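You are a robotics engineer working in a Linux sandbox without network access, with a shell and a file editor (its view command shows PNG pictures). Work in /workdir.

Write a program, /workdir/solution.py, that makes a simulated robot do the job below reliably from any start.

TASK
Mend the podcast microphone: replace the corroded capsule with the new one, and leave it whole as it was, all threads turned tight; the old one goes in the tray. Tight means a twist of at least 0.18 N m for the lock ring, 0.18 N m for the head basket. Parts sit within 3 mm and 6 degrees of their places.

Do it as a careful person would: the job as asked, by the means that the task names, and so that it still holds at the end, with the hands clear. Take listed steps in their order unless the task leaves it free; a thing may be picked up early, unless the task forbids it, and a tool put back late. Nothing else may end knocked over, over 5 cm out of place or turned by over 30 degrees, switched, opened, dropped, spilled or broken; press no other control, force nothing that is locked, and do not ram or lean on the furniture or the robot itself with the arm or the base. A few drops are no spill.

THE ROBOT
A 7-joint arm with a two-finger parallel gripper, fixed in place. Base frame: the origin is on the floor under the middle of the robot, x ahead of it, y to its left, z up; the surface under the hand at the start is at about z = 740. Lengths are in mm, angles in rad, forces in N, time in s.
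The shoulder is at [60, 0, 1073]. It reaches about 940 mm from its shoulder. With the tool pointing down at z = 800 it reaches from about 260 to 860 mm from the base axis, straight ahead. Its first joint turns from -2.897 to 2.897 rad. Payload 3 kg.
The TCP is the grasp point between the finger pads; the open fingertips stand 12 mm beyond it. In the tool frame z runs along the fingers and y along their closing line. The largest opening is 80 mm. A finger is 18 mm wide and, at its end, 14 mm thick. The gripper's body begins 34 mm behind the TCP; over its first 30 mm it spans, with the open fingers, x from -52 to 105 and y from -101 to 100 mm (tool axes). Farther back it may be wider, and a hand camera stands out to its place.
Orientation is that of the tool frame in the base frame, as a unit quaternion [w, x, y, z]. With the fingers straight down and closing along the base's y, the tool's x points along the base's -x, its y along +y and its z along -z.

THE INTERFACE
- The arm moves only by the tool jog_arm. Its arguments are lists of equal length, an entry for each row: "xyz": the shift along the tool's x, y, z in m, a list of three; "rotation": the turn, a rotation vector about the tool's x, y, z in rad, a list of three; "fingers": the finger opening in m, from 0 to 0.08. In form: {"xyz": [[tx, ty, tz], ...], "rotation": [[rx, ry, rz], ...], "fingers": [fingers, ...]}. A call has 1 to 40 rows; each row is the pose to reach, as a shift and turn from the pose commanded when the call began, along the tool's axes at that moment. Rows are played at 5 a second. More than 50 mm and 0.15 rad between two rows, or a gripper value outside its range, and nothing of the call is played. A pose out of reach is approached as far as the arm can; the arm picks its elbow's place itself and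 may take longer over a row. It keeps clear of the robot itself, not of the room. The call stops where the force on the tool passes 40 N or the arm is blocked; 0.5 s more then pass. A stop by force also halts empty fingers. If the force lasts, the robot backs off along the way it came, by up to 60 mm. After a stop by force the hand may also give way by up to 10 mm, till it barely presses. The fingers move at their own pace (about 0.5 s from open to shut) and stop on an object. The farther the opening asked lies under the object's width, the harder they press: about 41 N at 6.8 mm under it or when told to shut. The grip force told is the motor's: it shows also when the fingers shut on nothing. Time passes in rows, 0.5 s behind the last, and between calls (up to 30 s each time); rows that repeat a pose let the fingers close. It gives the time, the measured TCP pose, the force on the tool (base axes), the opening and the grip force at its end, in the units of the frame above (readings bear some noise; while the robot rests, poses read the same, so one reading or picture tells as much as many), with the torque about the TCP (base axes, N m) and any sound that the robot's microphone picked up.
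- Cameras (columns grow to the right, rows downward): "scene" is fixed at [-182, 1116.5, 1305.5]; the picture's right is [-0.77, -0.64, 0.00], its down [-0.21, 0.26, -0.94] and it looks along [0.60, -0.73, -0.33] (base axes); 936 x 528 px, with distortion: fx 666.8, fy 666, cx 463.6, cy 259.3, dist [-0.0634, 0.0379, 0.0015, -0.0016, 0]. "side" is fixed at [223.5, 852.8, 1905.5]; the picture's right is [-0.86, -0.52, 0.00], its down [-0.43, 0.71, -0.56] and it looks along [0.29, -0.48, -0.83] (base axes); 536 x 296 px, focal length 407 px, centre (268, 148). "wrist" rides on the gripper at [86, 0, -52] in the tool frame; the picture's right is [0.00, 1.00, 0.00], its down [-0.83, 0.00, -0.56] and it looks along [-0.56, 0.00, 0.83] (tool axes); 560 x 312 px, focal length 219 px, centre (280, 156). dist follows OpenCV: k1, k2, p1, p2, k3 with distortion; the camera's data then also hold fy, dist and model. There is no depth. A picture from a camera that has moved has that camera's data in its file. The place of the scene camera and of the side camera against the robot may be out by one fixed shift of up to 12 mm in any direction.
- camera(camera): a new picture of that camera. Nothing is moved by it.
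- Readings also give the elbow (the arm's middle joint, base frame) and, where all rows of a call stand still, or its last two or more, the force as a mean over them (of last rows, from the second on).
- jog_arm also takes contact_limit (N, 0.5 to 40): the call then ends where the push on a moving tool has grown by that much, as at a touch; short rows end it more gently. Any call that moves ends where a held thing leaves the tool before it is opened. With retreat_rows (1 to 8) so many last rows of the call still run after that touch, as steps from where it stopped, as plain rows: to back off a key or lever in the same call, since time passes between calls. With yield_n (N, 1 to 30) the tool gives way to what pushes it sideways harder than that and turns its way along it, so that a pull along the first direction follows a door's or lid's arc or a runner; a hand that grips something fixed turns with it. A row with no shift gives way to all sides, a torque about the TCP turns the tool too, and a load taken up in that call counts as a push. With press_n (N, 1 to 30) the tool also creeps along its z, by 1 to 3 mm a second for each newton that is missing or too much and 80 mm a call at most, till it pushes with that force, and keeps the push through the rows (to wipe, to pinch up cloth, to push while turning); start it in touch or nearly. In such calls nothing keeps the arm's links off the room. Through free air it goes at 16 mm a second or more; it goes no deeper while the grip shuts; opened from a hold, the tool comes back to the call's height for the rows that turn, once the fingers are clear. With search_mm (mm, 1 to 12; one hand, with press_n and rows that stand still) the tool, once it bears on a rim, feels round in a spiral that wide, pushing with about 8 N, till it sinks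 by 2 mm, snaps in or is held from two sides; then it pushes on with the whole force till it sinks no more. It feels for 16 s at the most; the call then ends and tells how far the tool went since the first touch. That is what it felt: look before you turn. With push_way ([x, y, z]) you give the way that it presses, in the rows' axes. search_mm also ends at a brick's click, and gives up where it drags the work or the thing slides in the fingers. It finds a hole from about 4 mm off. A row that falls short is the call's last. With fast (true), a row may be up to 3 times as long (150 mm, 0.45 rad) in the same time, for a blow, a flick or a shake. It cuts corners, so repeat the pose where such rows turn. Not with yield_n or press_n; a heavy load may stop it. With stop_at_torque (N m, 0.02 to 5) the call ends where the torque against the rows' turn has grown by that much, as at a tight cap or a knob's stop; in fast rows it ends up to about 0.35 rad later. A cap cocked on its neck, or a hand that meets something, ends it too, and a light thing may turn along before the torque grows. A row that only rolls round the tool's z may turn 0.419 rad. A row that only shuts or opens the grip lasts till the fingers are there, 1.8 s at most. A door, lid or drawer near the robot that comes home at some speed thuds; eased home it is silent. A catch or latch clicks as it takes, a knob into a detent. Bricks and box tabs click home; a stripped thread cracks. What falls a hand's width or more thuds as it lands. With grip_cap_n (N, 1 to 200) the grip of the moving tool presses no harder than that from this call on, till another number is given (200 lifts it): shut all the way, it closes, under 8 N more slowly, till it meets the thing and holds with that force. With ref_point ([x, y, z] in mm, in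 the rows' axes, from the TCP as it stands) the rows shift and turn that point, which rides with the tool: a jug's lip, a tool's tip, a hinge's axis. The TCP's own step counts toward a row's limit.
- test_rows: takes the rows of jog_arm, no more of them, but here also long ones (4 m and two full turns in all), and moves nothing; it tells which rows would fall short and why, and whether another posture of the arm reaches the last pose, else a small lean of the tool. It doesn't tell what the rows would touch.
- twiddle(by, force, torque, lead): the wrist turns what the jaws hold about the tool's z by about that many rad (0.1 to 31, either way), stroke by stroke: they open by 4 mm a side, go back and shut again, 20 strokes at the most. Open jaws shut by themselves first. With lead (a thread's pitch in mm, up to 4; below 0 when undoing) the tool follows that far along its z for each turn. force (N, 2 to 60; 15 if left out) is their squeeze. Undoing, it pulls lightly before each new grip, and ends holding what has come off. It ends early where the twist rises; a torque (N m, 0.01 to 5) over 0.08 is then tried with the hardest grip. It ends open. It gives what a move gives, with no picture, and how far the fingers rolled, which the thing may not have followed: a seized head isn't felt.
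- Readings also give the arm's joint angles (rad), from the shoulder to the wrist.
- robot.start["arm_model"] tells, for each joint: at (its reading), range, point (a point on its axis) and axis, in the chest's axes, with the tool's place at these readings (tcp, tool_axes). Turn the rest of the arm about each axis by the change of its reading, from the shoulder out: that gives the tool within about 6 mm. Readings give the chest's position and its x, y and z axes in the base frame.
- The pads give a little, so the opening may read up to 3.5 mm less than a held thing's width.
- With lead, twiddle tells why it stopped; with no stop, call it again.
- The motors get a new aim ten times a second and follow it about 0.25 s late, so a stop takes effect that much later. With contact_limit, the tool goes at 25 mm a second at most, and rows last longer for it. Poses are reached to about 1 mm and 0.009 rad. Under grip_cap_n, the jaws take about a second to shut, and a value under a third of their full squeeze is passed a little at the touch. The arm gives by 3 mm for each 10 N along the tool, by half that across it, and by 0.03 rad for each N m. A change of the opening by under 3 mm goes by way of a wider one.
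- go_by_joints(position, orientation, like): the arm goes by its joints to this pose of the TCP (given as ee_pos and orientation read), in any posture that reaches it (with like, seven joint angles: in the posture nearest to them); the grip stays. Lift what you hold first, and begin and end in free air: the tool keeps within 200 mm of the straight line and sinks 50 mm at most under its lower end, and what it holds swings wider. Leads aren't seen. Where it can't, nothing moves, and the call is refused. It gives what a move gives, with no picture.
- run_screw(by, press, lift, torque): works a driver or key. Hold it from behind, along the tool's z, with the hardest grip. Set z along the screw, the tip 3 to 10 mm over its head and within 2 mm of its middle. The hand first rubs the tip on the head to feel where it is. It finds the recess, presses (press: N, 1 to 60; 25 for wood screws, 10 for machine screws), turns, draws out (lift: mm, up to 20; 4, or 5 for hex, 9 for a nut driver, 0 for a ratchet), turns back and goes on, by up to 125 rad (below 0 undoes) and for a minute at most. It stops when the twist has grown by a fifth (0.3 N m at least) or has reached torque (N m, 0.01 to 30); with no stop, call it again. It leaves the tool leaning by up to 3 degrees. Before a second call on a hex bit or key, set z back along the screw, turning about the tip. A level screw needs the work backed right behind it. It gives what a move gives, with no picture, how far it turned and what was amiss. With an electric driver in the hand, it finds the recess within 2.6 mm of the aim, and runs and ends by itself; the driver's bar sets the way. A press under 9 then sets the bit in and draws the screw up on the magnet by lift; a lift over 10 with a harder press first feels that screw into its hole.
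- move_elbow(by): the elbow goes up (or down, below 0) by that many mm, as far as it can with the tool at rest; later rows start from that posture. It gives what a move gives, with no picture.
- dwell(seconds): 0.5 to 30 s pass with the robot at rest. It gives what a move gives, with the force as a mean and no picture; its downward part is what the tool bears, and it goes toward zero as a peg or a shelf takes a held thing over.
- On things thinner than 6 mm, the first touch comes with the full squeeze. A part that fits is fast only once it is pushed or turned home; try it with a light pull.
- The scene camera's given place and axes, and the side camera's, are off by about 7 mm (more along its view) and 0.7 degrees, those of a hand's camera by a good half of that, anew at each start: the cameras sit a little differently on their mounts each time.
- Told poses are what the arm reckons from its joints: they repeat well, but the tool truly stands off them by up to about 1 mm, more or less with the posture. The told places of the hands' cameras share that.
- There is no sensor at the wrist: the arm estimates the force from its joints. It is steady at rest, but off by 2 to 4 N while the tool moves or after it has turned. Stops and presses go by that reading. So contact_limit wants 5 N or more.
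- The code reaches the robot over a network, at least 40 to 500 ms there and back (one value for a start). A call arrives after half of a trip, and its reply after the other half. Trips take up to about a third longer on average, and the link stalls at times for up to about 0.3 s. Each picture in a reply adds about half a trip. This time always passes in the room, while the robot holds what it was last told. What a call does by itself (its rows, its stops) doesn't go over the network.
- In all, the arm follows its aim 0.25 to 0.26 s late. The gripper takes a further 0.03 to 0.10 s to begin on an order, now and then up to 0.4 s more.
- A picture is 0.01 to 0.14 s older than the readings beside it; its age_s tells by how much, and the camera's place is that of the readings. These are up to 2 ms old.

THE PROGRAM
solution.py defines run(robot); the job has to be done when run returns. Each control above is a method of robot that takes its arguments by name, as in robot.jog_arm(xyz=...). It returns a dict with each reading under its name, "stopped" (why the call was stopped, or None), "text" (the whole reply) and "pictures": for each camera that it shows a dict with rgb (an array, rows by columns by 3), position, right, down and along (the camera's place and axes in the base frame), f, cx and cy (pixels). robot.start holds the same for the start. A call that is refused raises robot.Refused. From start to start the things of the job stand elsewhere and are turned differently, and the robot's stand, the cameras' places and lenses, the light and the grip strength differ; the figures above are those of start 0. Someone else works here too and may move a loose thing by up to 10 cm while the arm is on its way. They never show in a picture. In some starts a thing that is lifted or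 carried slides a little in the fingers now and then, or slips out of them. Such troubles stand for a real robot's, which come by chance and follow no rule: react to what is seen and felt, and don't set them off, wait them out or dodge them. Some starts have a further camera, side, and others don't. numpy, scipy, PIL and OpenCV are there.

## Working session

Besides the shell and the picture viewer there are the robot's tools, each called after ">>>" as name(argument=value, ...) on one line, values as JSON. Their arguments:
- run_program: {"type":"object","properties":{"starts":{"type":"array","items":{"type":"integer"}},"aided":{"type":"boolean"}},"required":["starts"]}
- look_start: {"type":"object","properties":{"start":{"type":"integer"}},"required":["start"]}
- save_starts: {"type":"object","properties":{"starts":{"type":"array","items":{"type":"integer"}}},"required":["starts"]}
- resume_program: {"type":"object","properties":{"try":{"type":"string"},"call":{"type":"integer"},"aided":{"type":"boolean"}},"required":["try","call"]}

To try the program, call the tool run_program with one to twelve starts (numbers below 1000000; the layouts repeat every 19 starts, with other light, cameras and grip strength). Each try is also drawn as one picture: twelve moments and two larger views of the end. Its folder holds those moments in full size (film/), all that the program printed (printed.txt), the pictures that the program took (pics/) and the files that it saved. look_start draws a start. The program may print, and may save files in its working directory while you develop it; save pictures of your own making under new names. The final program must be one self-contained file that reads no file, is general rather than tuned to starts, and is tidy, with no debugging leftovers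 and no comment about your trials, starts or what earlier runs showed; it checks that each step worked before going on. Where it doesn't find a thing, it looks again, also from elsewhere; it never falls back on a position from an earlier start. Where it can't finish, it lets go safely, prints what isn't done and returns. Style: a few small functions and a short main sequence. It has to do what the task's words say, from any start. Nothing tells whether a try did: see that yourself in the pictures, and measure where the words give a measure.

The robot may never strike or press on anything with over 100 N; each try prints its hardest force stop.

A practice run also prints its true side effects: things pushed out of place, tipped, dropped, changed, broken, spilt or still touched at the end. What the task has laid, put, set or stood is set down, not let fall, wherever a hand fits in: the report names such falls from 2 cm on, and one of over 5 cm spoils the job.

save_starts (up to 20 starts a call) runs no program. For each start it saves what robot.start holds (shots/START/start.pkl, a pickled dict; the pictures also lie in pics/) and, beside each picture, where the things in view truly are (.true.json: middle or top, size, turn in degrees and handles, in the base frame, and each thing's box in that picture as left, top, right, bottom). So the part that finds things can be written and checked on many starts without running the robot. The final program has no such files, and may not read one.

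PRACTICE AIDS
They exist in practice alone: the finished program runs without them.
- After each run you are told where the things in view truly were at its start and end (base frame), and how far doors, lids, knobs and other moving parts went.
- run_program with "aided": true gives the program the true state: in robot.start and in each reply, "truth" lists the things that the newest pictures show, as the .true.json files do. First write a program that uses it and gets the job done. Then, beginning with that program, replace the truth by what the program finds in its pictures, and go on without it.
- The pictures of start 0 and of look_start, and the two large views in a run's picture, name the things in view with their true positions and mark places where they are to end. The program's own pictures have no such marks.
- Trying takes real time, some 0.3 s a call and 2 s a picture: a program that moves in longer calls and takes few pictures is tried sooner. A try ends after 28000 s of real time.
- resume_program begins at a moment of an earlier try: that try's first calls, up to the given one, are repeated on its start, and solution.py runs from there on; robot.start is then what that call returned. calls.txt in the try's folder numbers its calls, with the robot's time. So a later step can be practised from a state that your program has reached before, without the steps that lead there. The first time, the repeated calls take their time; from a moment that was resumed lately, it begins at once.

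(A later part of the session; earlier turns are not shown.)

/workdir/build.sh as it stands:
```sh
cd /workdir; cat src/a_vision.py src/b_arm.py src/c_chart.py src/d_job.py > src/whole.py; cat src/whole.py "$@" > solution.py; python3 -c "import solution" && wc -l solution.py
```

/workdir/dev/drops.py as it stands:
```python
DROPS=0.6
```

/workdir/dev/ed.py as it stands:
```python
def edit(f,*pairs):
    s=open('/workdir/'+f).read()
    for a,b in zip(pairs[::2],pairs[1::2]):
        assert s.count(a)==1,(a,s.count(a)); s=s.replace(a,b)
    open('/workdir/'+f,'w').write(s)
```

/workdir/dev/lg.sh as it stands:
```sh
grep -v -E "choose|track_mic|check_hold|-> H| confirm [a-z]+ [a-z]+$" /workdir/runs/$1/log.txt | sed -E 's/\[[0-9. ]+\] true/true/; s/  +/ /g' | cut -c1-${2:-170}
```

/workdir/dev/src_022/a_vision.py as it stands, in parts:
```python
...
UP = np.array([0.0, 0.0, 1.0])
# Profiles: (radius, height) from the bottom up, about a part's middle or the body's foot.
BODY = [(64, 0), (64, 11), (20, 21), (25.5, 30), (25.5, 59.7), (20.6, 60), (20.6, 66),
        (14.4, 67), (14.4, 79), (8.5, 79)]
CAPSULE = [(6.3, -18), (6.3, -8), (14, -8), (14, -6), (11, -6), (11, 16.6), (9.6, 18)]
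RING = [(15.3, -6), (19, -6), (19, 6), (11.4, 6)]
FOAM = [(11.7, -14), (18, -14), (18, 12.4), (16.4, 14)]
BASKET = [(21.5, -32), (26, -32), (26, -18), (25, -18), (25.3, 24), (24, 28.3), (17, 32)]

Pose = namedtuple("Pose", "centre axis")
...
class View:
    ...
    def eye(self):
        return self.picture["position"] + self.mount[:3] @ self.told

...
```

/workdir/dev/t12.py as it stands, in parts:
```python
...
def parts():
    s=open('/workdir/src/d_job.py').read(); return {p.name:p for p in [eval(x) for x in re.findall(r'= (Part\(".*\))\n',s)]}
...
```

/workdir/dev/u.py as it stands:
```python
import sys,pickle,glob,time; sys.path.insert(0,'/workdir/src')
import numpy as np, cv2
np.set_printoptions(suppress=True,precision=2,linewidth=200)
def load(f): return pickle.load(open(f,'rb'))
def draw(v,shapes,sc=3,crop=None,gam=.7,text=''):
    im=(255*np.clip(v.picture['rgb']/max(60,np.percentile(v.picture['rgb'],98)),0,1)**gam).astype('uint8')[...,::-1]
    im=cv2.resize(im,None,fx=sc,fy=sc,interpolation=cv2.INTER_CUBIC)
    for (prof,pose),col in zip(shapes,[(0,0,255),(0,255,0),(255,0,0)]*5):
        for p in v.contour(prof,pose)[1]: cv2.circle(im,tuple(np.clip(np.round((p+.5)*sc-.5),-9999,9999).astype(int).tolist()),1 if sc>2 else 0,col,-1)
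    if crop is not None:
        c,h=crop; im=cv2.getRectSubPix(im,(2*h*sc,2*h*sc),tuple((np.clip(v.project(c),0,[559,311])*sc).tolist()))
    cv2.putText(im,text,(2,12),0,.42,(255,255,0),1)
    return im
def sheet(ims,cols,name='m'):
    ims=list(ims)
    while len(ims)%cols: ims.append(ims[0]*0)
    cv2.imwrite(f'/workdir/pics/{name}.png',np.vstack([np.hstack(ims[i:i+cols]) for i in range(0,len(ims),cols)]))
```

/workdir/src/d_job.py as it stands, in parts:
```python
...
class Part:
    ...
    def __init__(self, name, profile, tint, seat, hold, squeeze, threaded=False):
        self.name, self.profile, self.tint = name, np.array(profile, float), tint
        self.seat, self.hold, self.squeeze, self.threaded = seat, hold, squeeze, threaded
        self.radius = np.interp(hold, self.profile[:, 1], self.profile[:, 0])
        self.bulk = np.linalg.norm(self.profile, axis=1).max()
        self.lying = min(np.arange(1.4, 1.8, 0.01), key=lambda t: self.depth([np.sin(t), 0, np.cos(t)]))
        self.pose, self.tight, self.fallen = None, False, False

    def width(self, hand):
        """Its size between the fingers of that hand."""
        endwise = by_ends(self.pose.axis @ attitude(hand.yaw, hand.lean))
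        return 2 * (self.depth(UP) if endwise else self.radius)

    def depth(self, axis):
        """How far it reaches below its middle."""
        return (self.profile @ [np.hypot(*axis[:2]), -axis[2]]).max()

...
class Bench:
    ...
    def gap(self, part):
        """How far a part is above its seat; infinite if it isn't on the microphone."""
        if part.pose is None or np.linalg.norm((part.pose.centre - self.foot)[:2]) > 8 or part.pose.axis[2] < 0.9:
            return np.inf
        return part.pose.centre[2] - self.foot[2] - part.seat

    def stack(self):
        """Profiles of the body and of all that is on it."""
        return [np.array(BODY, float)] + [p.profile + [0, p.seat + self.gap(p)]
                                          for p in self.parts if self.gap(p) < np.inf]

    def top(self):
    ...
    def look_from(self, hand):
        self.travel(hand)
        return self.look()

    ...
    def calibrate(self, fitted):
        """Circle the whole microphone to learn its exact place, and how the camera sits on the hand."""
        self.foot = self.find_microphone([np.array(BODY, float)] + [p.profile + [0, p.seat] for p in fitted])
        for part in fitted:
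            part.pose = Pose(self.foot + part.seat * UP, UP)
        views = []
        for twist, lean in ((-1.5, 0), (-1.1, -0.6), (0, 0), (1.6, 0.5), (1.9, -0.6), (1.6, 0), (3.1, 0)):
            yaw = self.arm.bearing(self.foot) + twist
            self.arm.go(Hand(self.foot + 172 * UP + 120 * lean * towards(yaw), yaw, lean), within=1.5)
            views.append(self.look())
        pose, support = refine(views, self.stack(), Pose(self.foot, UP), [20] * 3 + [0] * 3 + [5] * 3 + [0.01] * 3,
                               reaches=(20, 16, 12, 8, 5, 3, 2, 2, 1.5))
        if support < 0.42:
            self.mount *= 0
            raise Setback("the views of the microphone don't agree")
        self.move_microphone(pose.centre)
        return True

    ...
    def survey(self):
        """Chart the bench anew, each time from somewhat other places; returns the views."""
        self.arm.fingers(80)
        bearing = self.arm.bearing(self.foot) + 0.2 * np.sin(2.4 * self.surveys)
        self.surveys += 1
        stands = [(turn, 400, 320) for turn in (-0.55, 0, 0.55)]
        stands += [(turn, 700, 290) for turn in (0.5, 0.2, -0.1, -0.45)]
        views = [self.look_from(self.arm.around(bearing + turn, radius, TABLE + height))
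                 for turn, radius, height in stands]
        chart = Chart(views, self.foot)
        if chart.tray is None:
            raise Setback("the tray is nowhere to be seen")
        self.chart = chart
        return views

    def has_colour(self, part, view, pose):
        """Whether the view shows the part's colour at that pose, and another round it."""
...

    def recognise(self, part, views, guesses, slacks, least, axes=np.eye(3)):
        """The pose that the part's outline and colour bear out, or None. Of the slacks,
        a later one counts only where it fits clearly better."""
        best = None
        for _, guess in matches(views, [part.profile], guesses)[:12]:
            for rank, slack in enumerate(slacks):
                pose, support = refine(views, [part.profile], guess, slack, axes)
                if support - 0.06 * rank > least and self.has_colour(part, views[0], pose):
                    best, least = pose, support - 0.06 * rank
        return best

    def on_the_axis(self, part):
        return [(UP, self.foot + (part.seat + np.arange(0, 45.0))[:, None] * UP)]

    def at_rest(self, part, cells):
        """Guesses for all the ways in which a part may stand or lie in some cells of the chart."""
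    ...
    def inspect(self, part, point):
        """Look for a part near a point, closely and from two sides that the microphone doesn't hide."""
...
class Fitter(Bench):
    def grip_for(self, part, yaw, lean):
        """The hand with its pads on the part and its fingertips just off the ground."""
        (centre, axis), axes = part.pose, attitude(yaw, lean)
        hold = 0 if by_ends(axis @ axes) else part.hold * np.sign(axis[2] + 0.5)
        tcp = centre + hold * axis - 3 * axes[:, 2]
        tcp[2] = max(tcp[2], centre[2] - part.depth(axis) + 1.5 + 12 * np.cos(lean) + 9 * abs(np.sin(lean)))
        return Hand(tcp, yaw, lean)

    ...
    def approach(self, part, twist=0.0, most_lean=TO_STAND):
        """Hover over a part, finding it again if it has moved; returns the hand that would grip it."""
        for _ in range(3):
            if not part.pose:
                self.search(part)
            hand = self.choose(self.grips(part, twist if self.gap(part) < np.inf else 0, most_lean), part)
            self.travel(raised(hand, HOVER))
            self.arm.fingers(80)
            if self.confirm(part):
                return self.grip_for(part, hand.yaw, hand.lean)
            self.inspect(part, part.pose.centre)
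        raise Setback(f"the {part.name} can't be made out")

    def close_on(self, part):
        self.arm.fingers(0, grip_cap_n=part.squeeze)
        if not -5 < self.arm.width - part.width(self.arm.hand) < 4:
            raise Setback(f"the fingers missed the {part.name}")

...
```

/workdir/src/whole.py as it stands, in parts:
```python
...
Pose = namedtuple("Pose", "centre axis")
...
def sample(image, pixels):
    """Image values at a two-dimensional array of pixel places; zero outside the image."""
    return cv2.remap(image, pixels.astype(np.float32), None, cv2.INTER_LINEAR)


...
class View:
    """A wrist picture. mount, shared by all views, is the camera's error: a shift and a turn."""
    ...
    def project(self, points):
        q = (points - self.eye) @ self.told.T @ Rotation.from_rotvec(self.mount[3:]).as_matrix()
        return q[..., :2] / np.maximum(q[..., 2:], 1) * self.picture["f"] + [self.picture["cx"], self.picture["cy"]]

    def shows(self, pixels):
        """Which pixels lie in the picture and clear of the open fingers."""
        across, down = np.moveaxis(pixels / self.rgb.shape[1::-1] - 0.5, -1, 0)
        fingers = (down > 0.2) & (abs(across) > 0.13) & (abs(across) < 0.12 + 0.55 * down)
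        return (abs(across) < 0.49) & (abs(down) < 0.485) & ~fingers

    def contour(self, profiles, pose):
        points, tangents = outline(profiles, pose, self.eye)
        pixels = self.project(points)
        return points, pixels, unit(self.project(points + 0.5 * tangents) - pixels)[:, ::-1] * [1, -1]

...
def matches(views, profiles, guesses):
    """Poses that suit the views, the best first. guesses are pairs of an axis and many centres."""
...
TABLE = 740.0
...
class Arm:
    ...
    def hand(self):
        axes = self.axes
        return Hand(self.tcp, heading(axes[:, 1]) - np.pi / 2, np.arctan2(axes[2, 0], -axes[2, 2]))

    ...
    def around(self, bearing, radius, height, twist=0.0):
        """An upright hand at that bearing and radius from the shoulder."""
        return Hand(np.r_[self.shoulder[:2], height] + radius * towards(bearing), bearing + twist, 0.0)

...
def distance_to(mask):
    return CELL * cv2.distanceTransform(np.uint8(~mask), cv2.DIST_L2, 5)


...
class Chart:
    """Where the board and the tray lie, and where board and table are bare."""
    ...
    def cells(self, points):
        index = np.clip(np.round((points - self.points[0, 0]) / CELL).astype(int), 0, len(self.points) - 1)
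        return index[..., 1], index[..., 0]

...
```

```bash
cd /workdir/dev && python3 - <<'E'
from ed import edit
edit('src/d_job.py',
'''    def recognise(self, part, views, guesses, slacks, least, axes=np.eye(3)):''',
'''    def has_room(self, part, pose):
        """Whether the part could be at that pose without being inside the microphone's body."""
        radius, height = np.linalg.norm((pose.centre - self.foot)[:2]), pose.centre[2] - self.foot[2]
        underside = height - min(part.radius, part.depth(UP))
        return height > part.seat - 3 or radius > np.interp(underside + 3, BODY[:, 1], BODY[:, 0]) + 5

    def recognise(self, part, views, guesses, slacks, least, axes=np.eye(3)):''',
'''                if support - 0.06 * rank > least and self.has_colour(part, views[0], pose):
                    best, least = pose, support - 0.06 * rank
''','''                support -= 0.06 * rank
                if (support > least and self.has_room(part, pose)
                        and any(self.has_colour(part, view, pose) for view in views)):
                    best, least = pose, support
''',
'''                return self.grip_for(part, hand.yaw, hand.lean)
            self.inspect(part, part.pose.centre)
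''','''                return self.grip_for(part, hand.yaw, hand.lean)
            self.tried_grips.append(hand)
            self.inspect(part, part.pose.centre)
''',
'''        if not -5 < self.arm.width - part.width(self.arm.hand) < 4:
''','''        width = part.width(self.arm.hand)
        if not width - 5 < self.arm.width < max(width, 2 * part.profile[:, 0].max()) + 3:
''',
'''        return [np.array(BODY, float)] + [p.profile + [0, p.seat + self.gap(p)]
                                          for p in self.parts if self.gap(p) < np.inf]
''','''        return [BODY] + [p.profile + [0, p.seat + self.gap(p)] for p in self.parts if self.gap(p) < np.inf]
''',
'''[np.array(BODY, float)] + [p.profile + [0, p.seat] for p in fitted]''','''[BODY] + [p.profile + [0, p.seat] for p in fitted]''',
'''        stands = [(turn, 400, 320) for turn in (-0.55, 0, 0.55)]
        stands += [(turn, 700, 290) for turn in (0.5, 0.2, -0.1, -0.45)]
        views = [self.look_from(self.arm.around(bearing + turn, radius, TABLE + height))
                 for turn, radius, height in stands]
''','''        stands = [(-0.55, 420, 320, 1.3)] + [(turn, 400, 320, 0) for turn in (-0.55, 0, 0.55)]
        stands += [(turn, 700, 290, 0) for turn in (0.5, 0.2, -0.1, -0.45)]
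        views = [self.look_from(self.arm.around(bearing + turn, radius, TABLE + height, twist))
                 for turn, radius, height, twist in stands]
''',
'''self.name, self.profile, self.tint = name, np.array(profile, float), tint''','''self.name, self.profile, self.tint = name, profile, tint''')
edit('src/a_vision.py',
'''BODY = [(64, 0), (64, 11), (20, 21), (25.5, 30), (25.5, 59.7), (20.6, 60), (20.6, 66),
        (14.4, 67), (14.4, 79), (8.5, 79)]
CAPSULE = [(6.3, -18), (6.3, -8), (14, -8), (14, -6), (11, -6), (11, 16.6), (9.6, 18)]
RING = [(15.3, -6), (19, -6), (19, 6), (11.4, 6)]
FOAM = [(11.7, -14), (18, -14), (18, 12.4), (16.4, 14)]
BASKET = [(21.5, -32), (26, -32), (26, -18), (25, -18), (25.3, 24), (24, 28.3), (17, 32)]
''','''BODY = np.array([(64, 0), (64, 11), (20, 21), (25.5, 30), (25.5, 59.7), (20.6, 60), (20.6, 66),
                 (14.4, 67), (14.4, 79), (8.5, 79)])
CAPSULE = np.array([(6.3, -18), (6.3, -8), (14, -8), (14, -6), (11, -6), (11, 16.6), (9.6, 18)])
RING = np.array([(15.3, -6), (19, -6), (19, 6), (11.4, 6)])
FOAM = np.array([(11.7, -14), (18, -14), (18, 12.4), (16.4, 14)])
BASKET = np.array([(21.5, -32), (26, -32), (26, -18), (25, -18), (25.3, 24), (24, 28.3), (17, 32)])
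''')
E
cd /workdir; sh build.sh dev/hooks.py dev/drops.py; cat dev/e10.py | head -40
```

```text
1050 solution.py
import sys,pickle
def things(r):
    t=r.get('truth',[])
    if isinstance(t,dict): t=t.get('things',t)
    return {x['name']:x for x in t}
def run(robot):
    sys.stdout=open('log.txt','w',buffering=1)
    a=Arm(robot); T=things(robot.start); n=[0]
    def pic(tag):
        r=robot.camera(camera='wrist'); T.update(things(r)); r['T']=dict(T); r['last']={k:v for k,v in a.state.items() if k!='pictures'}; n[0]+=1
        pickle.dump(r,open(f'p{n[0]:03d}_{tag}.pkl','wb')); print(tag,a.state['time_s'],a.tcp,np.round(a.hand[1:],2),a.state['joint angles'],a.state['elbow'],'out of reach' in a.state['text'],a.state['stopped'])
    S=a.shoulder*[1,1,0]
    a.go(Hand(S+towards(.5)*400+UP*1080,.5,0)); pic('sweep')
    m=np.r_[T['head basket']['centre'][:2],754.]; b=a.bearing(m)
    for tw,lean in ((-1.5,0),(-1.5,-.6),(0,0),(1.6,.5),(1.6,-.6),(1.6,0),(3.1,0)):
        a.go(Hand(m+UP*172+towards(b+tw)*lean*120,b+tw,lean),within=1.5); pic('cal')
    for r,z,ds in ((400,1060,(-.6,0,.6)),(660,1020,(.55,.2,-.15,-.5))):
        for d in ds:
            a.go(Hand(S+towards(b+d)*r+UP*z,b+d,0)); pic('survey')
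    c=np.array(T['new capsule']['centre']); b=a.bearing(c)
    for tw in (-.8,.8):
        for lean in (0,-.15,-.3,-.45):
            h=aimed(c,200/np.cos(.6-lean),b+tw,lean)
            if a.reaches(h): a.go(h,within=1.5); pic('look'); break
    if T['new capsule']['tilt']<10:
        for lean in np.arange(0,1,.05):
            h=Hand(c+6*UP-5*attitude(b+np.pi,lean)[:,2],b+np.pi,lean)
            if a.reaches(h): break
        a.go(Hand(S+towards(b)*680+UP*930,b+np.pi,0))
        a.go(raised(h,140)); pic('high'); a.go(raised(h,45),within=.5); pic('hover'); a.go(h,8,within=.5); pic('at'); print(h)
        print(a.fingers(0,30)); a.go(raised(h,140),12); pic('held')
        h=Hand(m+UP*175,a.bearing(m)+np.pi/2,lean); a.go(h,15,within=.5); pic('over')
```

>>> run_program(starts=[18,7,3,14,5,12,9,1], aided=true)

```text
start 18: the program ran to its end; ended at 1330 s after 680 calls; force stops 0; side effects: none; picture: runs/030_start18/film.png
truly, at the start (base frame, mm): new capsule middle [569.0, 529.0, 772.0], turned -40.0 degrees; head basket middle [530.0, 310.0, 846.0], turned -90.0 degrees; tray top [530.0, 20.0, 758.0], turned -90.0 degrees; podcast microphone middle [530.0, 310.0, 793.0], turned -90.0 degrees
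truly, at the end (base frame, mm): new capsule middle [530.0, 311.0, 841.0], turned -52.0 degrees; head basket middle [530.0, 311.0, 846.0], turned 139.0 degrees; corroded capsule middle [530.0, 21.0, 776.0], turned -109.0 degrees; tray top [530.0, 20.0, 758.0], turned -90.0 degrees; podcast microphone middle [530.0, 311.0, 793.0], turned -91.0 degrees; beige kit board middle [580.0, 310.0, 753.0], turned -90.0 degrees; red scrap tray middle [530.0, 20.0, 765.0], turned -90.0 degrees; microphone leaflet middle [864.0, 244.0, 873.0], turned -92.0 degrees
DROP lock ring ([535.0, 376.0, 771.0], 139); DROP new capsule ([524.0, 302.0, 851.0], 0); the new capsule can't be made out; the hand couldn't get where it was sent; the hand couldn't get where it was sent; the hand couldn't get where it was sent; the hand couldn't get where it was sent; the microphone is mended

start 7: the program ran to its end; ended at 1599 s after 717 calls; force stops 0; side effects: none; picture: runs/030_start7/film.png
truly, at the start (base frame, mm): new capsule middle [648.0, 495.0, 772.0], turned 94.0 degrees; head basket middle [580.0, 260.0, 846.0], turned -90.0 degrees; tray top [580.0, -30.0, 758.0], turned -90.0 degrees
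truly, at the end (base frame, mm): new capsule middle [648.0, 495.0, 772.0], turned 94.0 degrees; foam insert middle [620.0, 400.0, 768.0], turned -81.0 degrees; lock ring middle [636.0, 296.0, 770.0], turned -100.0 degrees; head basket middle [681.0, 80.0, 786.0], turned 52.0 degrees; corroded capsule middle [593.0, 265.0, 851.0], turned -90.0 degrees; tray top [580.0, -30.0, 758.0], turned -90.0 degrees; podcast microphone middle [580.0, 260.0, 793.0], turned -90.0 degrees; beige kit board middle [630.0, 260.0, 753.0], turned -90.0 degrees; microphone leaflet middle [908.0, 289.0, 873.0], turned -90.0 degrees
it slipped out of the fingers; DROP lock ring ([636.0, 296.0, 770.0], 142); DROP corroded capsule ([593.0, 265.0, 851.0], 0); the corroded capsule is nowhere to be seen; the corroded capsule is nowhere to be seen; the corroded capsule is nowhere to be seen; the corroded capsule is nowhere to be seen; the corroded capsule is nowhere to be seen; the hand couldn't get where it was sent; the corroded capsule is nowhere to be seen; the corroded capsule is nowhere to be seen; the corroded capsule is nowhere to be seen; not done: put the corroded capsule in the tray, fit the new capsule, fit the lock ring, fit the foam insert, fit the head basket

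start 3: the program ran to its end; ended at 906 s after 486 calls; force stops 0; side effects: none; picture: runs/030_start3/film.png
truly, at the start (base frame, mm): new capsule middle [682.0, 613.0, 772.0], turned 151.0 degrees; head basket middle [630.0, 360.0, 846.0], turned -90.0 degrees; tray top [630.0, 70.0, 758.0], turned -90.0 degrees; podcast microphone middle [630.0, 360.0, 793.0], turned -90.0 degrees; beige kit board middle [680.0, 360.0, 753.0], turned -90.0 degrees; red scrap tray middle [630.0, 70.0, 765.0], turned -90.0 degrees
truly, at the end (base frame, mm): new capsule middle [630.0, 361.0, 841.0], turned 47.0 degrees; head basket middle [631.0, 361.0, 846.0], turned 139.0 degrees; corroded capsule middle [630.0, 70.0, 776.0], turned -103.0 degrees; tray top [630.0, 70.0, 758.0], turned -90.0 degrees; podcast microphone middle [631.0, 361.0, 793.0], turned -91.0 degrees; beige kit board middle [680.0, 360.0, 753.0], turned -90.0 degrees; red scrap tray middle [630.0, 70.0, 765.0], turned -90.0 degrees; microphone leaflet middle [955.0, 461.0, 873.0], turned -93.0 degrees
DROP foam insert ([743.0, 349.0, 772.0], 90); the hand couldn't get where it was sent; the microphone is mended

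start 14: the program ran to its end; ended at 763 s after 437 calls; force stops 0; side effects: none; picture: runs/030_start14/film.png
truly, at the start (base frame, mm): new capsule middle [541.0, 563.0, 772.0], turned 12.0 degrees; head basket middle [530.0, 210.0, 846.0], turned -90.0 degrees; tray top [530.0, -80.0, 758.0], turned -90.0 degrees; podcast microphone middle [530.0, 210.0, 793.0], turned -90.0 degrees; beige kit board middle [580.0, 210.0, 753.0], turned -90.0 degrees; red scrap tray middle [530.0, -80.0, 765.0], turned -90.0 degrees
truly, at the end (base frame, mm): new capsule middle [530.0, 211.0, 841.0], turned -3.0 degrees; head basket middle [530.0, 210.0, 846.0], turned 139.0 degrees; corroded capsule middle [526.0, -76.0, 771.0], turned -9.0 degrees; tray top [530.0, -80.0, 758.0], turned -90.0 degrees; podcast microphone middle [530.0, 210.0, 793.0], turned -91.0 degrees; beige kit board middle [580.0, 210.0, 753.0], turned -90.0 degrees; red scrap tray middle [530.0, -80.0, 765.0], turned -90.0 degrees; microphone leaflet middle [869.0, 148.0, 873.0], turned -93.0 degrees
DROP corroded capsule ([256.0, 317.0, 753.0], 97); the microphone is mended

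start 5: the program ran to its end; ended at 882 s after 429 calls; force stops 0; side effects: none; picture: runs/030_start5/film.png
truly, at the start (base frame, mm): new capsule middle [550.0, 641.0, 772.0], turned -80.0 degrees; head basket middle [530.0, 310.0, 846.0], turned -90.0 degrees; tray top [530.0, 20.0, 758.0], turned -90.0 degrees; red scrap tray middle [530.0, 20.0, 765.0], turned -90.0 degrees; folded yellow t-shirt middle [763.0, -210.0, 777.0], turned -89.0 degrees; podcast microphone middle [530.0, 310.0, 793.0], turned -90.0 degrees; folded yellow t-shirt middle [772.0, -217.0, 756.0], turned -91.0 degrees; pile board middle [770.0, -215.0, 743.0], turned -90.0 degrees; beige kit board middle [580.0, 310.0, 753.0], turned -90.0 degrees
truly, at the end (base frame, mm): new capsule middle [530.0, 310.0, 841.0], turned -111.0 degrees; head basket middle [530.0, 310.0, 846.0], turned 138.0 degrees; corroded capsule middle [531.0, 20.0, 771.0], turned 174.0 degrees; tray top [530.0, 20.0, 758.0], turned -90.0 degrees; podcast microphone middle [530.0, 310.0, 793.0], turned -90.0 degrees; beige kit board middle [580.0, 310.0, 753.0], turned -90.0 degrees; red scrap tray middle [530.0, 20.0, 765.0], turned -90.0 degrees; microphone leaflet middle [873.0, 294.0, 873.0], turned -91.0 degrees
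DROP corroded capsule ([640.0, 291.0, 767.0], 97); the microphone is mended

start 12: the program ran to its end; ended at 1707 s after 871 calls; force stops 0; side effects: none; picture: runs/030_start12/film.png
truly, at the start (base frame, mm): new capsule middle [547.0, 549.0, 772.0], turned -19.0 degrees; head basket middle [580.0, 410.0, 846.0], turned -90.0 degrees; tray top [580.0, 120.0, 758.0], turned -90.0 degrees
truly, at the end (base frame, mm): new capsule middle [580.0, 410.0, 841.0], turned -144.0 degrees; head basket middle [579.0, 410.0, 846.0], turned -162.0 degrees; corroded capsule middle [586.0, 120.0, 771.0], turned 38.0 degrees; tray top [580.0, 119.0, 758.0], turned -90.0 degrees; podcast microphone middle [579.0, 410.0, 793.0], turned -91.0 degrees; beige kit board middle [630.0, 410.0, 753.0], turned -90.0 degrees; red scrap tray middle [580.0, 119.0, 765.0], turned -90.0 degrees; microphone leaflet middle [917.0, 453.0, 873.0], turned -89.0 degrees
DROP head basket ([585.0, 206.0, 788.0], 119); DROP foam insert ([532.0, 291.0, 772.0], 90); DROP lock ring ([799.0, 390.0, 756.0], 152); DROP corroded capsule ([407.0, 459.0, 756.0], 52); it slipped out of the fingers; DROP new capsule ([600.0, 505.0, 767.0], 97); the fingers missed the lock ring; the hand couldn't get where it was sent; the hand couldn't get where it was sent; the hand couldn't get where it was sent; it slipped out of the fingers; the microphone is mended

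start 9: the program ran to its end; ended at 2517 s after 1074 calls; force stops 0; side effects: dm ring on the floor; picture: runs/030_start9/film.png
truly, at the start (base frame, mm): new capsule middle [516.0, 619.0, 772.0], turned 45.0 degrees; head basket middle [530.0, 410.0, 846.0], turned -90.0 degrees; tray top [530.0, 120.0, 758.0], turned -90.0 degrees; red scrap tray middle [530.0, 120.0, 765.0], turned -90.0 degrees
truly, at the end (base frame, mm): new capsule middle [530.0, 410.0, 841.0], turned 32.0 degrees; foam insert middle [749.0, 395.0, 758.0], turned -178.0 degrees; head basket middle [630.0, 230.0, 786.0], turned 122.0 degrees; corroded capsule middle [530.0, 119.0, 771.0], turned -158.0 degrees; tray top [530.0, 120.0, 758.0], turned -90.0 degrees; podcast microphone middle [530.0, 410.0, 793.0], turned -90.0 degrees
DROP foam insert ([647.0, 420.0, 772.0], 90); DROP lock ring ([-100.0, 984.0, 19.0], 90); the lock ring can't be made out; the lock ring can't be made out; the lock ring can't be made out; the lock ring can't be made out; the lock ring can't be made out; the lock ring can't be made out; DROP corroded capsule ([705.0, 455.0, 767.0], 97); the lock ring can't be made out; the lock ring can't be made out; the lock ring can't be made out; not done: fit the lock ring, fit the foam insert, fit the head basket

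start 1: the program ran to its end; ended at 613 s after 315 calls; force stops 0; side effects: none; picture: runs/030_start1/film.png
truly, at the start (base frame, mm): new capsule middle [628.0, 509.0, 772.0], turned 60.0 degrees; head basket middle [680.0, 260.0, 846.0], turned -90.0 degrees; tray top [680.0, -30.0, 758.0], turned -90.0 degrees; red scrap tray middle [680.0, -30.0, 765.0], turned -90.0 degrees
truly, at the end (base frame, mm): new capsule middle [491.0, 456.0, 753.0], turned 43.0 degrees; foam insert middle [761.0, 139.0, 768.0], turned -101.0 degrees; lock ring middle [680.0, 419.0, 760.0], turned 151.0 degrees; head basket middle [438.0, 103.0, 765.0], turned -32.0 degrees; corroded capsule middle [680.0, -30.0, 776.0], turned -115.0 degrees; tray top [680.0, -30.0, 758.0], turned -90.0 degrees; yellow t-shirt middle [700.0, 794.0, 775.0], its own corners (two of the hem, then the upper outer ends) [[695.0, 713.0, 742.0], [677.0, 789.0, 741.0], [798.0, 810.0, 741.0], [627.0, 733.0, 743.0]], the middle of its top edge [752.0, 886.0, 742.0], 17% lying open; podcast microphone middle [680.0, 260.0, 793.0], turned -90.0 degrees; beige kit board middle [730.0, 260.0, 753.0], turned -90.0 degrees
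DROP head basket ([438.0, 103.0, 765.0], 91); DROP new capsule ([491.0, 456.0, 753.0], 97); the new capsule is nowhere to be seen; the hand couldn't get where it was sent; it is out of the arm's reach; it is out of the arm's reach; it is out of the arm's reach; it is out of the arm's reach; it is out of the arm's reach; it is out of the arm's reach; it is out of the arm's reach; it is out of the arm's reach; not done: fit the new capsule, fit the lock ring, fit the foam insert, fit the head basket
```

```bash
cd /workdir; sh dev/lg.sh 030_start1 200 | grep -A50 "DROP new" | head -48; sh dev/lg.sh 030_start18 200 | grep -B3 "couldn't get" | head -24;  sh dev/lg.sh 030_start12 200 | grep -B3 -E "couldn't get|missed|slipped" | head -34
```

```text
setback: DROP new capsule ([491.0, 456.0, 753.0], 97)
setback: d
 412.3 let_go
 415.3 approach new capsule 0.00 1.25
 415.3 search new capsule
 415.3 survey
 438.2 inspect new capsule [680.8 258.6 841. ]
 REC inspect p51 new capsule None sup None true ([491.0, 456.0, 753.0], 97)
 REC inspect p51 new capsule None sup None true ([491.0, 456.0, 753.0], 97)
 458.8 inspect new capsule [683.3 258.6 793. ]
 REC inspect p53 new capsule None sup None true ([491.0, 456.0, 753.0], 97)
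 REC inspect p53 new capsule None sup None true ([491.0, 456.0, 753.0], 97)
 470.4 inspect new capsule [670.8 536.1 772. ]
 REC inspect p55 new capsule None sup None true ([491.0, 456.0, 753.0], 97)
 REC inspect p55 new capsule None sup None true ([491.0, 456.0, 753.0], 97)
 481.5 inspect new capsule [693.3 553.6 767.1]
 REC inspect p57 new capsule None sup None true ([491.0, 456.0, 753.0], 97)
 REC inspect p57 new capsule None sup None true ([491.0, 456.0, 753.0], 97)
 491.5 inspect new capsule [683.3 -96.4 767.1]
 REC inspect p59 new capsule None sup None true ([491.0, 456.0, 753.0], 97)
 REC inspect p59 new capsule None sup None true ([491.0, 456.0, 753.0], 97)
setback: the new capsule is nowhere to be seen
 509.9 approach new capsule 0.00 1.25
 509.9 search new capsule
 509.9 survey
 521.0 move 7 H([ 320.3 283.3 1059.9] tw-0.00 l0.00) F [-1.1, -0.1, -0.7] Tz -0.22 w 79.9 0.1 ['out of reach, approached as far as the arm can: row 4 (row 4: the arm would meet the robot'] ELBOW [-118
 521.9 move 4 H([ 320.6 283.1 1059.9] tw-0.00 l-0.00) F [-1.1, 0.0, -0.7] Tz -0.18 w 79.9 0.1 ['out of reach, approached as far as the arm can: row 1 (row 1: the arm would meet the robot'] ELBOW [-118
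 522.7 move 4 H([ 320.6 283.1 1059.9] tw-0.00 l0.00) F [-1.1, 0.0, -0.5] Tz -0.21 w 79.9 0.0 ['out of reach, approached as far as the arm can: row 1 (row 1: the arm would meet the robot'] ELBOW [-118.
setback: the hand couldn't get where it was sent
 531.9 approach new capsule 0.00 1.25
 531.9 search new capsule
 531.9 survey
 555.8 inspect new capsule [ 678.3 -101.4 767.1]
 REC inspect p72 new capsule None sup None true ([491.0, 456.0, 753.0], 97)
 REC inspect p72 new capsule None sup None true ([491.0, 456.0, 753.0], 97)
 574.4 inspect new capsule [678.3 693.6 753.1]
 REC inspect p74 new capsule None sup None true ([491.0, 456.0, 753.0], 97)
 REC inspect p74 new capsule P([667.5 698. 748.1] [-0.24 -0.6 0.77]) sup 0.47 true ([491.0, 456.0, 753.0], 97)
setback: it is out of the arm's reach
 593.5 approach new capsule 0.00 1.25
setback: it is out of the arm's reach
 595.3 approach new capsule 0.00 1.25
setback: it is out of the arm's reach
 597.0 approach new capsule 0.00 1.25
setback: it is out of the arm's reach
 598.8 approach new capsule 0.00 1.25
setback: it is out of the arm's reach
 600.6 approach new capsule 0.00 1.25
 777.9 move 9 H([534.8 382.3 782.8] tw1.29 l0.90) F [1.2, 1.5, 1.0] Tz -0.27 w 53.7 0.0 row 9: the force on the tool changed by 
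 779.2 move 3 H([534.7 382.3 782.9] tw1.29 l0.90) F [-0.7, 0.1, 0.0] Tz -0.01 w 53.7 0.1 row 3: the force on the tool changed by 
 780.4 move 3 H([534.8 382.3 782.9] tw1.29 l0.90) F [-0.1, 0.0, 0.1] Tz 0.05 w 53.7 0.4 row 3: the force on the tool changed by 
setback: the hand couldn't get where it was sent
--
 795.3 move 9 H([538.4 380.8 782.7] tw0.30 l0.85) F [-0.5, -1.0, 0.4] Tz -0.06 w 54.3 0.1 row 9: the force on the tool changed by 
 796.5 move 3 H([538.2 381. 782.7] tw0.29 l0.85) F [-0.4, 0.8, 1.4] Tz -0.03 w 54.3 0.1 row 3: the force on the tool changed by 
 797.9 move 3 H([538.5 380.9 782.8] tw0.30 l0.85) F [-1.6, 0.4, -0.1] Tz 0.12 w 54.3 0.1 row 3: the force on the tool changed by 
setback: the hand couldn't get where it was sent
--
 812.7 move 9 H([535.4 383.4 782.3] tw1.29 l1.01) F [-0.1, 0.9, 2.1] Tz -0.17 w 53.9 0.1 row 9: the force on the tool changed by 
 814.1 move 3 H([534.8 384.9 781.6] tw1.28 l1.01) F [-0.5, -0.4, -0.4] Tz 0.04 w 53.9 0.1 row 3: the force on the tool changed by 
 815.5 move 3 H([534.3 385.3 780.6] tw1.28 l1.01) F [0.2, 1.9, 0.7] Tz -0.02 w 53.9 0.3 row 3: the force on the tool changed by 
setback: the hand couldn't get where it was sent
--
 830.7 move 9 H([537.9 381.3 783.2] tw0.30 l0.85) F [-0.6, 0.4, 0.8] Tz -0.09 w 53.9 0.1 row 9: the force on the tool changed by 
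 832.0 move 3 H([537.9 381.3 782.9] tw0.30 l0.85) F [0.1, -0.1, 0.9] Tz 0.01 w 53.9 0.1 row 3: the force on the tool changed by 
 833.3 move 3 H([538.2 381. 783. ] tw0.29 l0.85) F [1.2, 0.2, 0.9] Tz -0.07 w 53.9 0.6 row 3: the force on the tool changed by 
setback: the hand couldn't get where it was sent
 584.8 set_down
 584.8 offer [575.8 121. 776.4] 60 -0.00
 587.5 move 7 H([413. 452.8 881.6] tw-1.69 l0.75) F [-0.6, 0.9, -0.4] Tz 0.04 w 0.0 25.7 row 7: the held thing left the tool; th 
setback: it slipped out of the fingers
--
 915.8 take_hold lock ring H([797.1 391.1 765.6] tw2.70 l0.30)
 !!MOVED microphone leaflet [910.0, 453.0, 873.0] [914.0, 453.0, 873.0] -90.0 -89.0
 925.8 fingers 3 H([797.9 390.8 766. ] tw2.69 l0.30) F [-0.4, 0.2, 0.5] Tz 0.2 w 0.0 26.1 
setback: the fingers missed the lock ring
--
 971.0 move 9 H([802.7 394.3 800.1] tw2.89 l0.72) F [-0.6, 0.2, -0.6] Tz -0.16 w 54.0 0.1 row 3: the arm was blocked (forearm on 
 972.4 move 10 H([805.6 395.3 802.5] tw2.89 l0.73) F [1.6, -0.8, -0.5] Tz 0.02 w 54.0 0.1 row 4: the arm was blocked (forearm on 
 974.6 move 11 H([810.2 394.7 814.1] tw2.90 l0.73) F [-0.7, 1.6, 0.9] Tz -0.18 w 54.0 0.1 row 4: the arm was blocked (forearm on 
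setback: the hand couldn't get where it was sent
--
 986.5 move 2 H([799.7 398.2 810.1] tw2.30 l0.70) F [0.6, 2.1, 2.7] Tz -0.29 w 54.0 0.0 row 2: the arm was blocked (forearm on 
 987.7 move 2 H([800.1 400.5 810.2] tw2.30 l0.71) F [1.2, 1.5, 2.2] Tz -0.09 w 54.0 0.1 row 2: the arm was blocked (forearm on 
 988.9 move 2 H([800.2 401.1 809.7] tw2.30 l0.71) F [0.2, 0.4, 2.8] Tz -0.05 w 54.0 0.1 row 2: the arm was blocked (forearm on 
setback: the hand couldn't get where it was sent
--
1002.5 move 9 H([804. 394.7 793.9] tw2.90 l0.67) F [1.5, -0.7, 1.5] Tz 0.15 w 54.0 0.1 row 5: the arm was blocked (forearm on 
1003.9 move 9 H([806. 396.9 796.7] tw2.89 l0.68) F [-0.3, -0.1, -0.4] Tz 0.08 w 54.0 0.1 row 4: the arm was blocked (forearm on 
1005.4 move 10 H([807.8 397.7 798.8] tw2.89 l0.69) F [-0.1, -0.4, 0.1] Tz -0.03 w 54.0 0.1 row 4: the arm was blocked (forearm on 
setback: the hand couldn't get where it was sent
--
1013.7 take_hold lock ring H([799.2 391.6 755.9] tw2.70 l0.35)
1023.6 fingers 3 H([799.6 391.1 755.5] tw2.69 l0.35) F [-1.0, -0.8, -1.6] Tz 0.0 w 36.9 33.0 
1026.5 move 8 H([799.5 391.9 785.7] tw2.69 l0.35) F [1.6, -0.6, -0.3] Tz 0.04 w 0.0 25.6 row 8: the held thing left the tool; th 
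setback: it slipped out of the fingers
```

```bash
cd /workdir/dev; cat t13.py; cat > t16.py <<'E'
from t12 import *
d,k0,n=sys.argv[1],int(sys.argv[2]),sys.argv[3]
rs=[load(f) for f in sorted(glob.glob(f'../runs/{d}/p*_survey.pkl')) if int(f.split('/p')[-1][:3])<k0][-8:]
r=rs[-1]; P=parts(); b=Fitter(R,list(P.values())); b.mount=r['mount']; b.foot=r['foot']; t=np.array(r['T'][n]['centre'])
vs=[View(x['pictures']['wrist'],b.mount) for x in rs]; c=b.chart=Chart(vs,b.foot)
ims=[]
for v in vs:
    im=draw(v,[],sc=1); cv2.circle(im,tuple(np.clip(v.project(t),-999,999).astype(int).tolist()),22,(0,0,255),1); ims.append(im)
m=np.dstack([c.bare*255,(c.beyond==0)*120,c.tray*255]).astype('uint8'); cv2.circle(m,tuple(int(x) for x in c.cells(t)[::-1]),12,(0,0,255),1)
ims.append(cv2.resize(m[100:412],(560,312)))
sheet(ims,3)
E
python3 t16.py 030_start1 50 "new capsule"
```

```text
from t12 import *
for d in sys.argv[1:]:
    L=open(f'../runs/{d}/log.txt').read(); cnt={}
    for n,k in re.findall(r' search (\w+ \w+)\n[^\n]*survey\n[^\n]* inspect [\s\S]*?REC inspect p(\d+)',L):
        k=int(k); cnt[n]=cnt.get(n,0)+1
        if cnt[n]>3: continue
        sv=[load(f) for f in sorted(glob.glob(f'../runs/{d}/p*_survey.pkl')) if k-9<int(f.split('/p')[-1][:3])<k]; r=sv[-1]
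        P=parts(); b=Fitter(R,list(P.values())); b.mount=r['mount']; b.foot=r['foot']; t=np.array(r['T'][n]['centre'])
        for m,p in r['poses'].items(): P[m].pose=p and Pose(*p)
        vs=[View(x['pictures']['wrist'],b.mount) for x in sv]; b.chart=Chart(vs,b.foot); b.survey=lambda:vs; V=[]
        b.inspect=lambda p,x:V.append(int(np.linalg.norm(x-t))); t0=time.time()
        try: b.search(P[n])
        except Setback: pass
        print(d[4:],n,V,'%.0fs'%(time.time()-t0),flush=True)
```

View /workdir/pics/m.png

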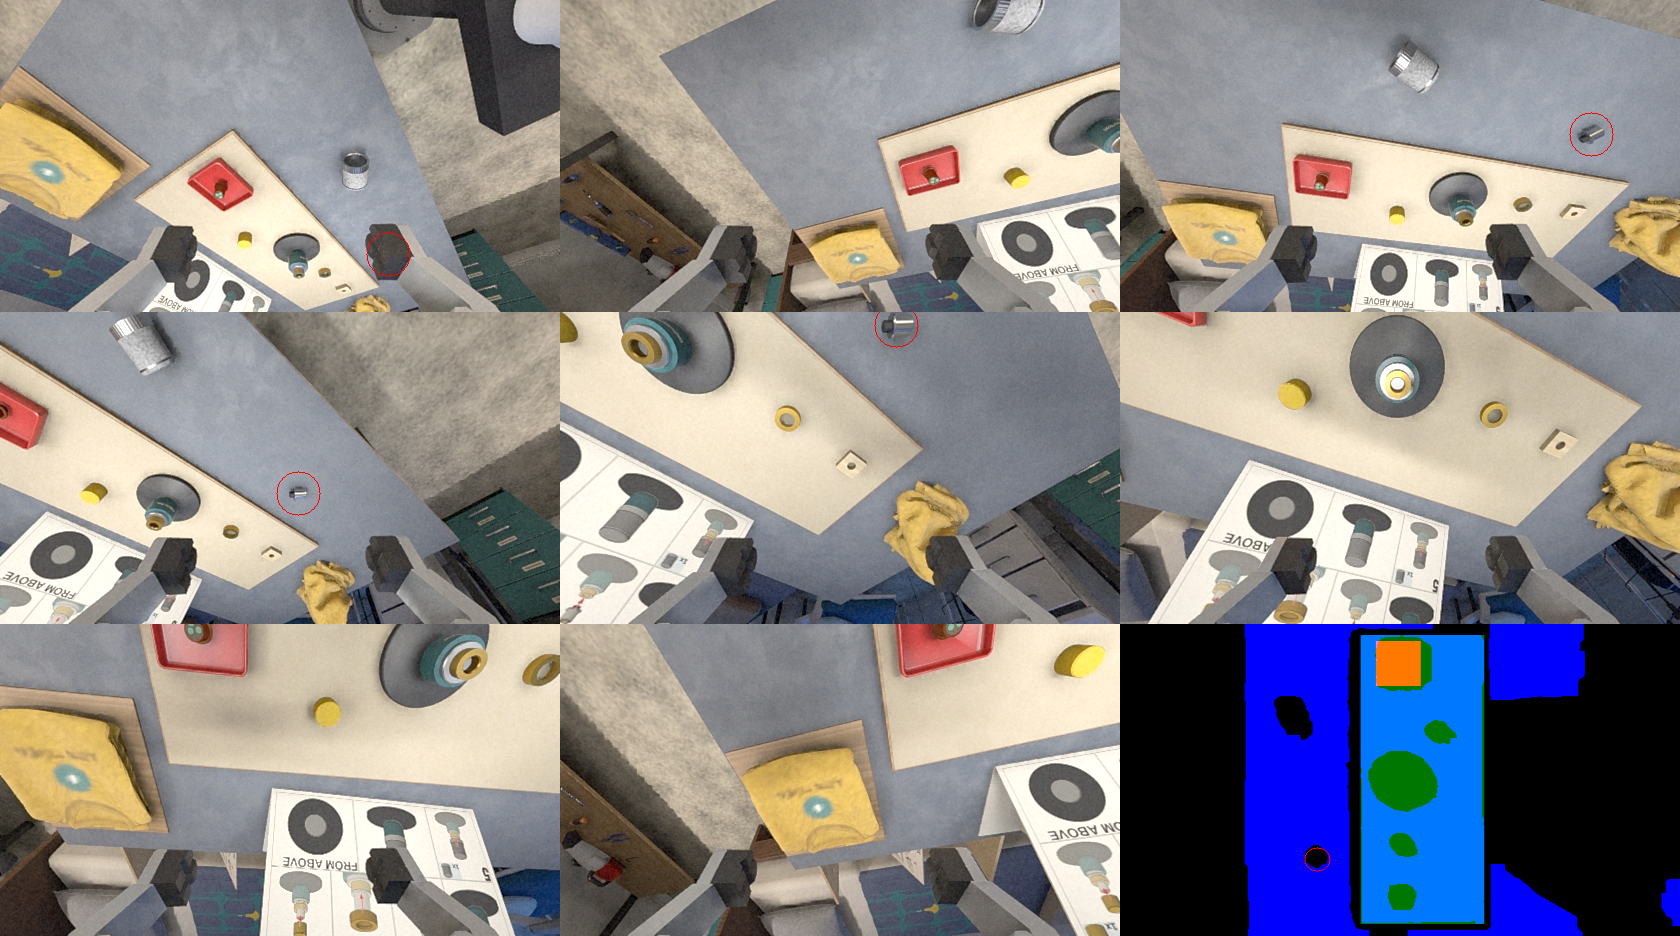

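```bash
cd /workdir/dev; cat >> t16.py <<'E'
for m,p in r['poses'].items(): P[m].pose=p and Pose(*p)
part=P[n]; chart=c
cells = (~chart.bare & ((chart.beyond == 0) | (distance_to(chart.bare) < 35)) & (chart.beyond < 250) & (b.arm.radius(chart.points) < 930))
cells[::2, ::2] = cells[1::2, 1::2] = False
vis=[]
for s,g in matches(vs,[part.profile],b.at_rest(part,cells)+b.on_the_axis(part)):
    if all(np.linalg.norm(g.centre-p)>25 for p in vis) and (len(vis)<10 or np.linalg.norm(g.centre-t)<20):
        vis.append(g.centre); print('%.2f'%s,g.centre,g.axis,[int(b.has_colour(part,v,g)) for v in vs])
        if np.linalg.norm(g.centre-t)<20:
          for v in vs:
            spokes = v.contour([part.profile], g)[0] - g.centre
            if v.shows(v.project(g.centre)): print('    ',np.median(sample(v.tint, v.project(g.centre + [0.85 * spokes])), axis=1)-c.board_tint)
E
python3 t16.py 030_start1 50 "new capsule"
```

```text
0.36 [680.83 258.59 841.  ] [0. 0. 1.] [1, 0, 1, 1, 1, 1, 1, 0]
0.29 [683.33 258.59 793.  ] [ 0.  0. -1.] [0, 0, 1, 1, 1, 1, 1, 0]
0.26 [670.83 536.09 772.  ] [0. 0. 1.] [1, 0, 1, 1, 1, 1, 0, 0]
0.24 [710.83 -33.91 771.11] [-0.99  0.   -0.13] [0, 0, 0, 0, 0, 0, 0, 0]
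0.24 [678.33 693.59 753.11] [ 0.94  0.31 -0.13] [0, 0, 0, 0, 0, 0, 0, 0]
0.24 [693.33 553.59 767.11] [ 0.8   0.58 -0.13] [1, 0, 1, 1, 1, 1, 0, 0]
0.24 [683.33 -96.41 767.11] [-0.   -0.99 -0.13] [1, 1, 1, 0, 0, 0, 0, 1]
0.23 [715.83 -73.91 771.11] [-0.99  0.   -0.13] [0, 0, 0, 0, 0, 0, 0, 0]
0.23 [618.33 723.59 753.11] [-0.99  0.   -0.13] [0, 0, 1, 1, 1, 1, 0, 0]
0.22 [698.33  28.59 767.11] [ 0.    0.99 -0.13] [1, 1, 1, 1, 0, 0, 1, 0]
0.20 [480.83 446.09 758.  ] [0. 0. 1.] [0, 0, 1, 1, 0, 0, 0, 0]
     [[-0.12 -0.23 -0.83]]
     [[-0.11 -0.24 -0.73]]
```

```bash
cd /workdir; cat runs/0[23]*/log.txt | grep -o -E "row [0-9]+: the [a-z ]+[a-z0-9( ]*" | sed -E 's/row [0-9]+: //' | sort | uniq -c; grep -h -E "force on the tool (reached|passed|exce)" runs/0[23]*/log.txt | head -5; sh dev/lg.sh 030_start9 200 | grep -A70 "DROP lock" | grep -E "REC|pick" | head -20
```

```text
      3 the arm is stretched
     12 the arm was blocked (forearm on   
     51 the arm would meet the robot
    102 the force on the tool changed b  
    646 the force on the tool changed by  
      1 the force on the tool passed its  
      5 the held thing left the tool
     63 the torque grew by the amount a  
     67 the torque grew by the amount as  
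 652.6    move 9 H([572.3 254.6 835. ] tw3.30 l-0.25) F [-1.4, -1.4, -0.6] Tz 0.0 w 38.0 0.0 row 7: the force on the tool passed its  
 REC inspect p44 lock ring None sup None true ([-100.0, 984.0, 19.0], 90)
 REC inspect p44 lock ring None sup None true ([-100.0, 984.0, 19.0], 90)
 REC inspect p46 lock ring None sup None true ([-100.0, 984.0, 19.0], 90)
 REC inspect p46 lock ring None sup None true ([-100.0, 984.0, 19.0], 90)
 REC inspect p48 lock ring None sup None true ([-100.0, 984.0, 19.0], 90)
 REC inspect p48 lock ring P([775.5 -5.4 764. ] [ 0.03 -0.87 -0.5 ]) sup 0.40 true ([-100.0, 984.0, 19.0], 90)
 REC confirm p49 lock ring None sup None true ([-100.0, 984.0, 19.0], 90)
 REC inspect p51 lock ring None sup None true ([-100.0, 984.0, 19.0], 90)
 REC inspect p51 lock ring P([776.8 -6.2 761.3] [ 0.04 -0.92 -0.39]) sup 0.46 true ([-100.0, 984.0, 19.0], 90)
 REC confirm p52 lock ring None sup None true ([-100.0, 984.0, 19.0], 90)
 REC inspect p54 lock ring None sup None true ([-100.0, 984.0, 19.0], 90)
 REC inspect p54 lock ring P([785.4 -4.1 758.1] [-0.02 0.91 0.41]) sup 0.47 true ([-100.0, 984.0, 19.0], 90)
 REC confirm p55 lock ring None sup None true ([-100.0, 984.0, 19.0], 90)
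 REC inspect p57 lock ring None sup None true ([-100.0, 984.0, 19.0], 90)
 REC inspect p57 lock ring P([775.4 -6.4 765.6] [-0.03 0.87 0.49]) sup 0.46 true ([-100.0, 984.0, 19.0], 90)
 REC confirm p58 lock ring None sup None true ([-100.0, 984.0, 19.0], 90)
 REC inspect p60 lock ring None sup None true ([-100.0, 984.0, 19.0], 90)
 REC inspect p60 lock ring P([772.8 -6.7 761.8] [ 0.04 -0.92 -0.39]) sup 0.45 true ([-100.0, 984.0, 19.0], 90)
 REC confirm p61 lock ring None sup None true ([-100.0, 984.0, 19.0], 90)
 REC inspect p63 lock ring None sup None true ([-100.0, 984.0, 19.0], 90)
```

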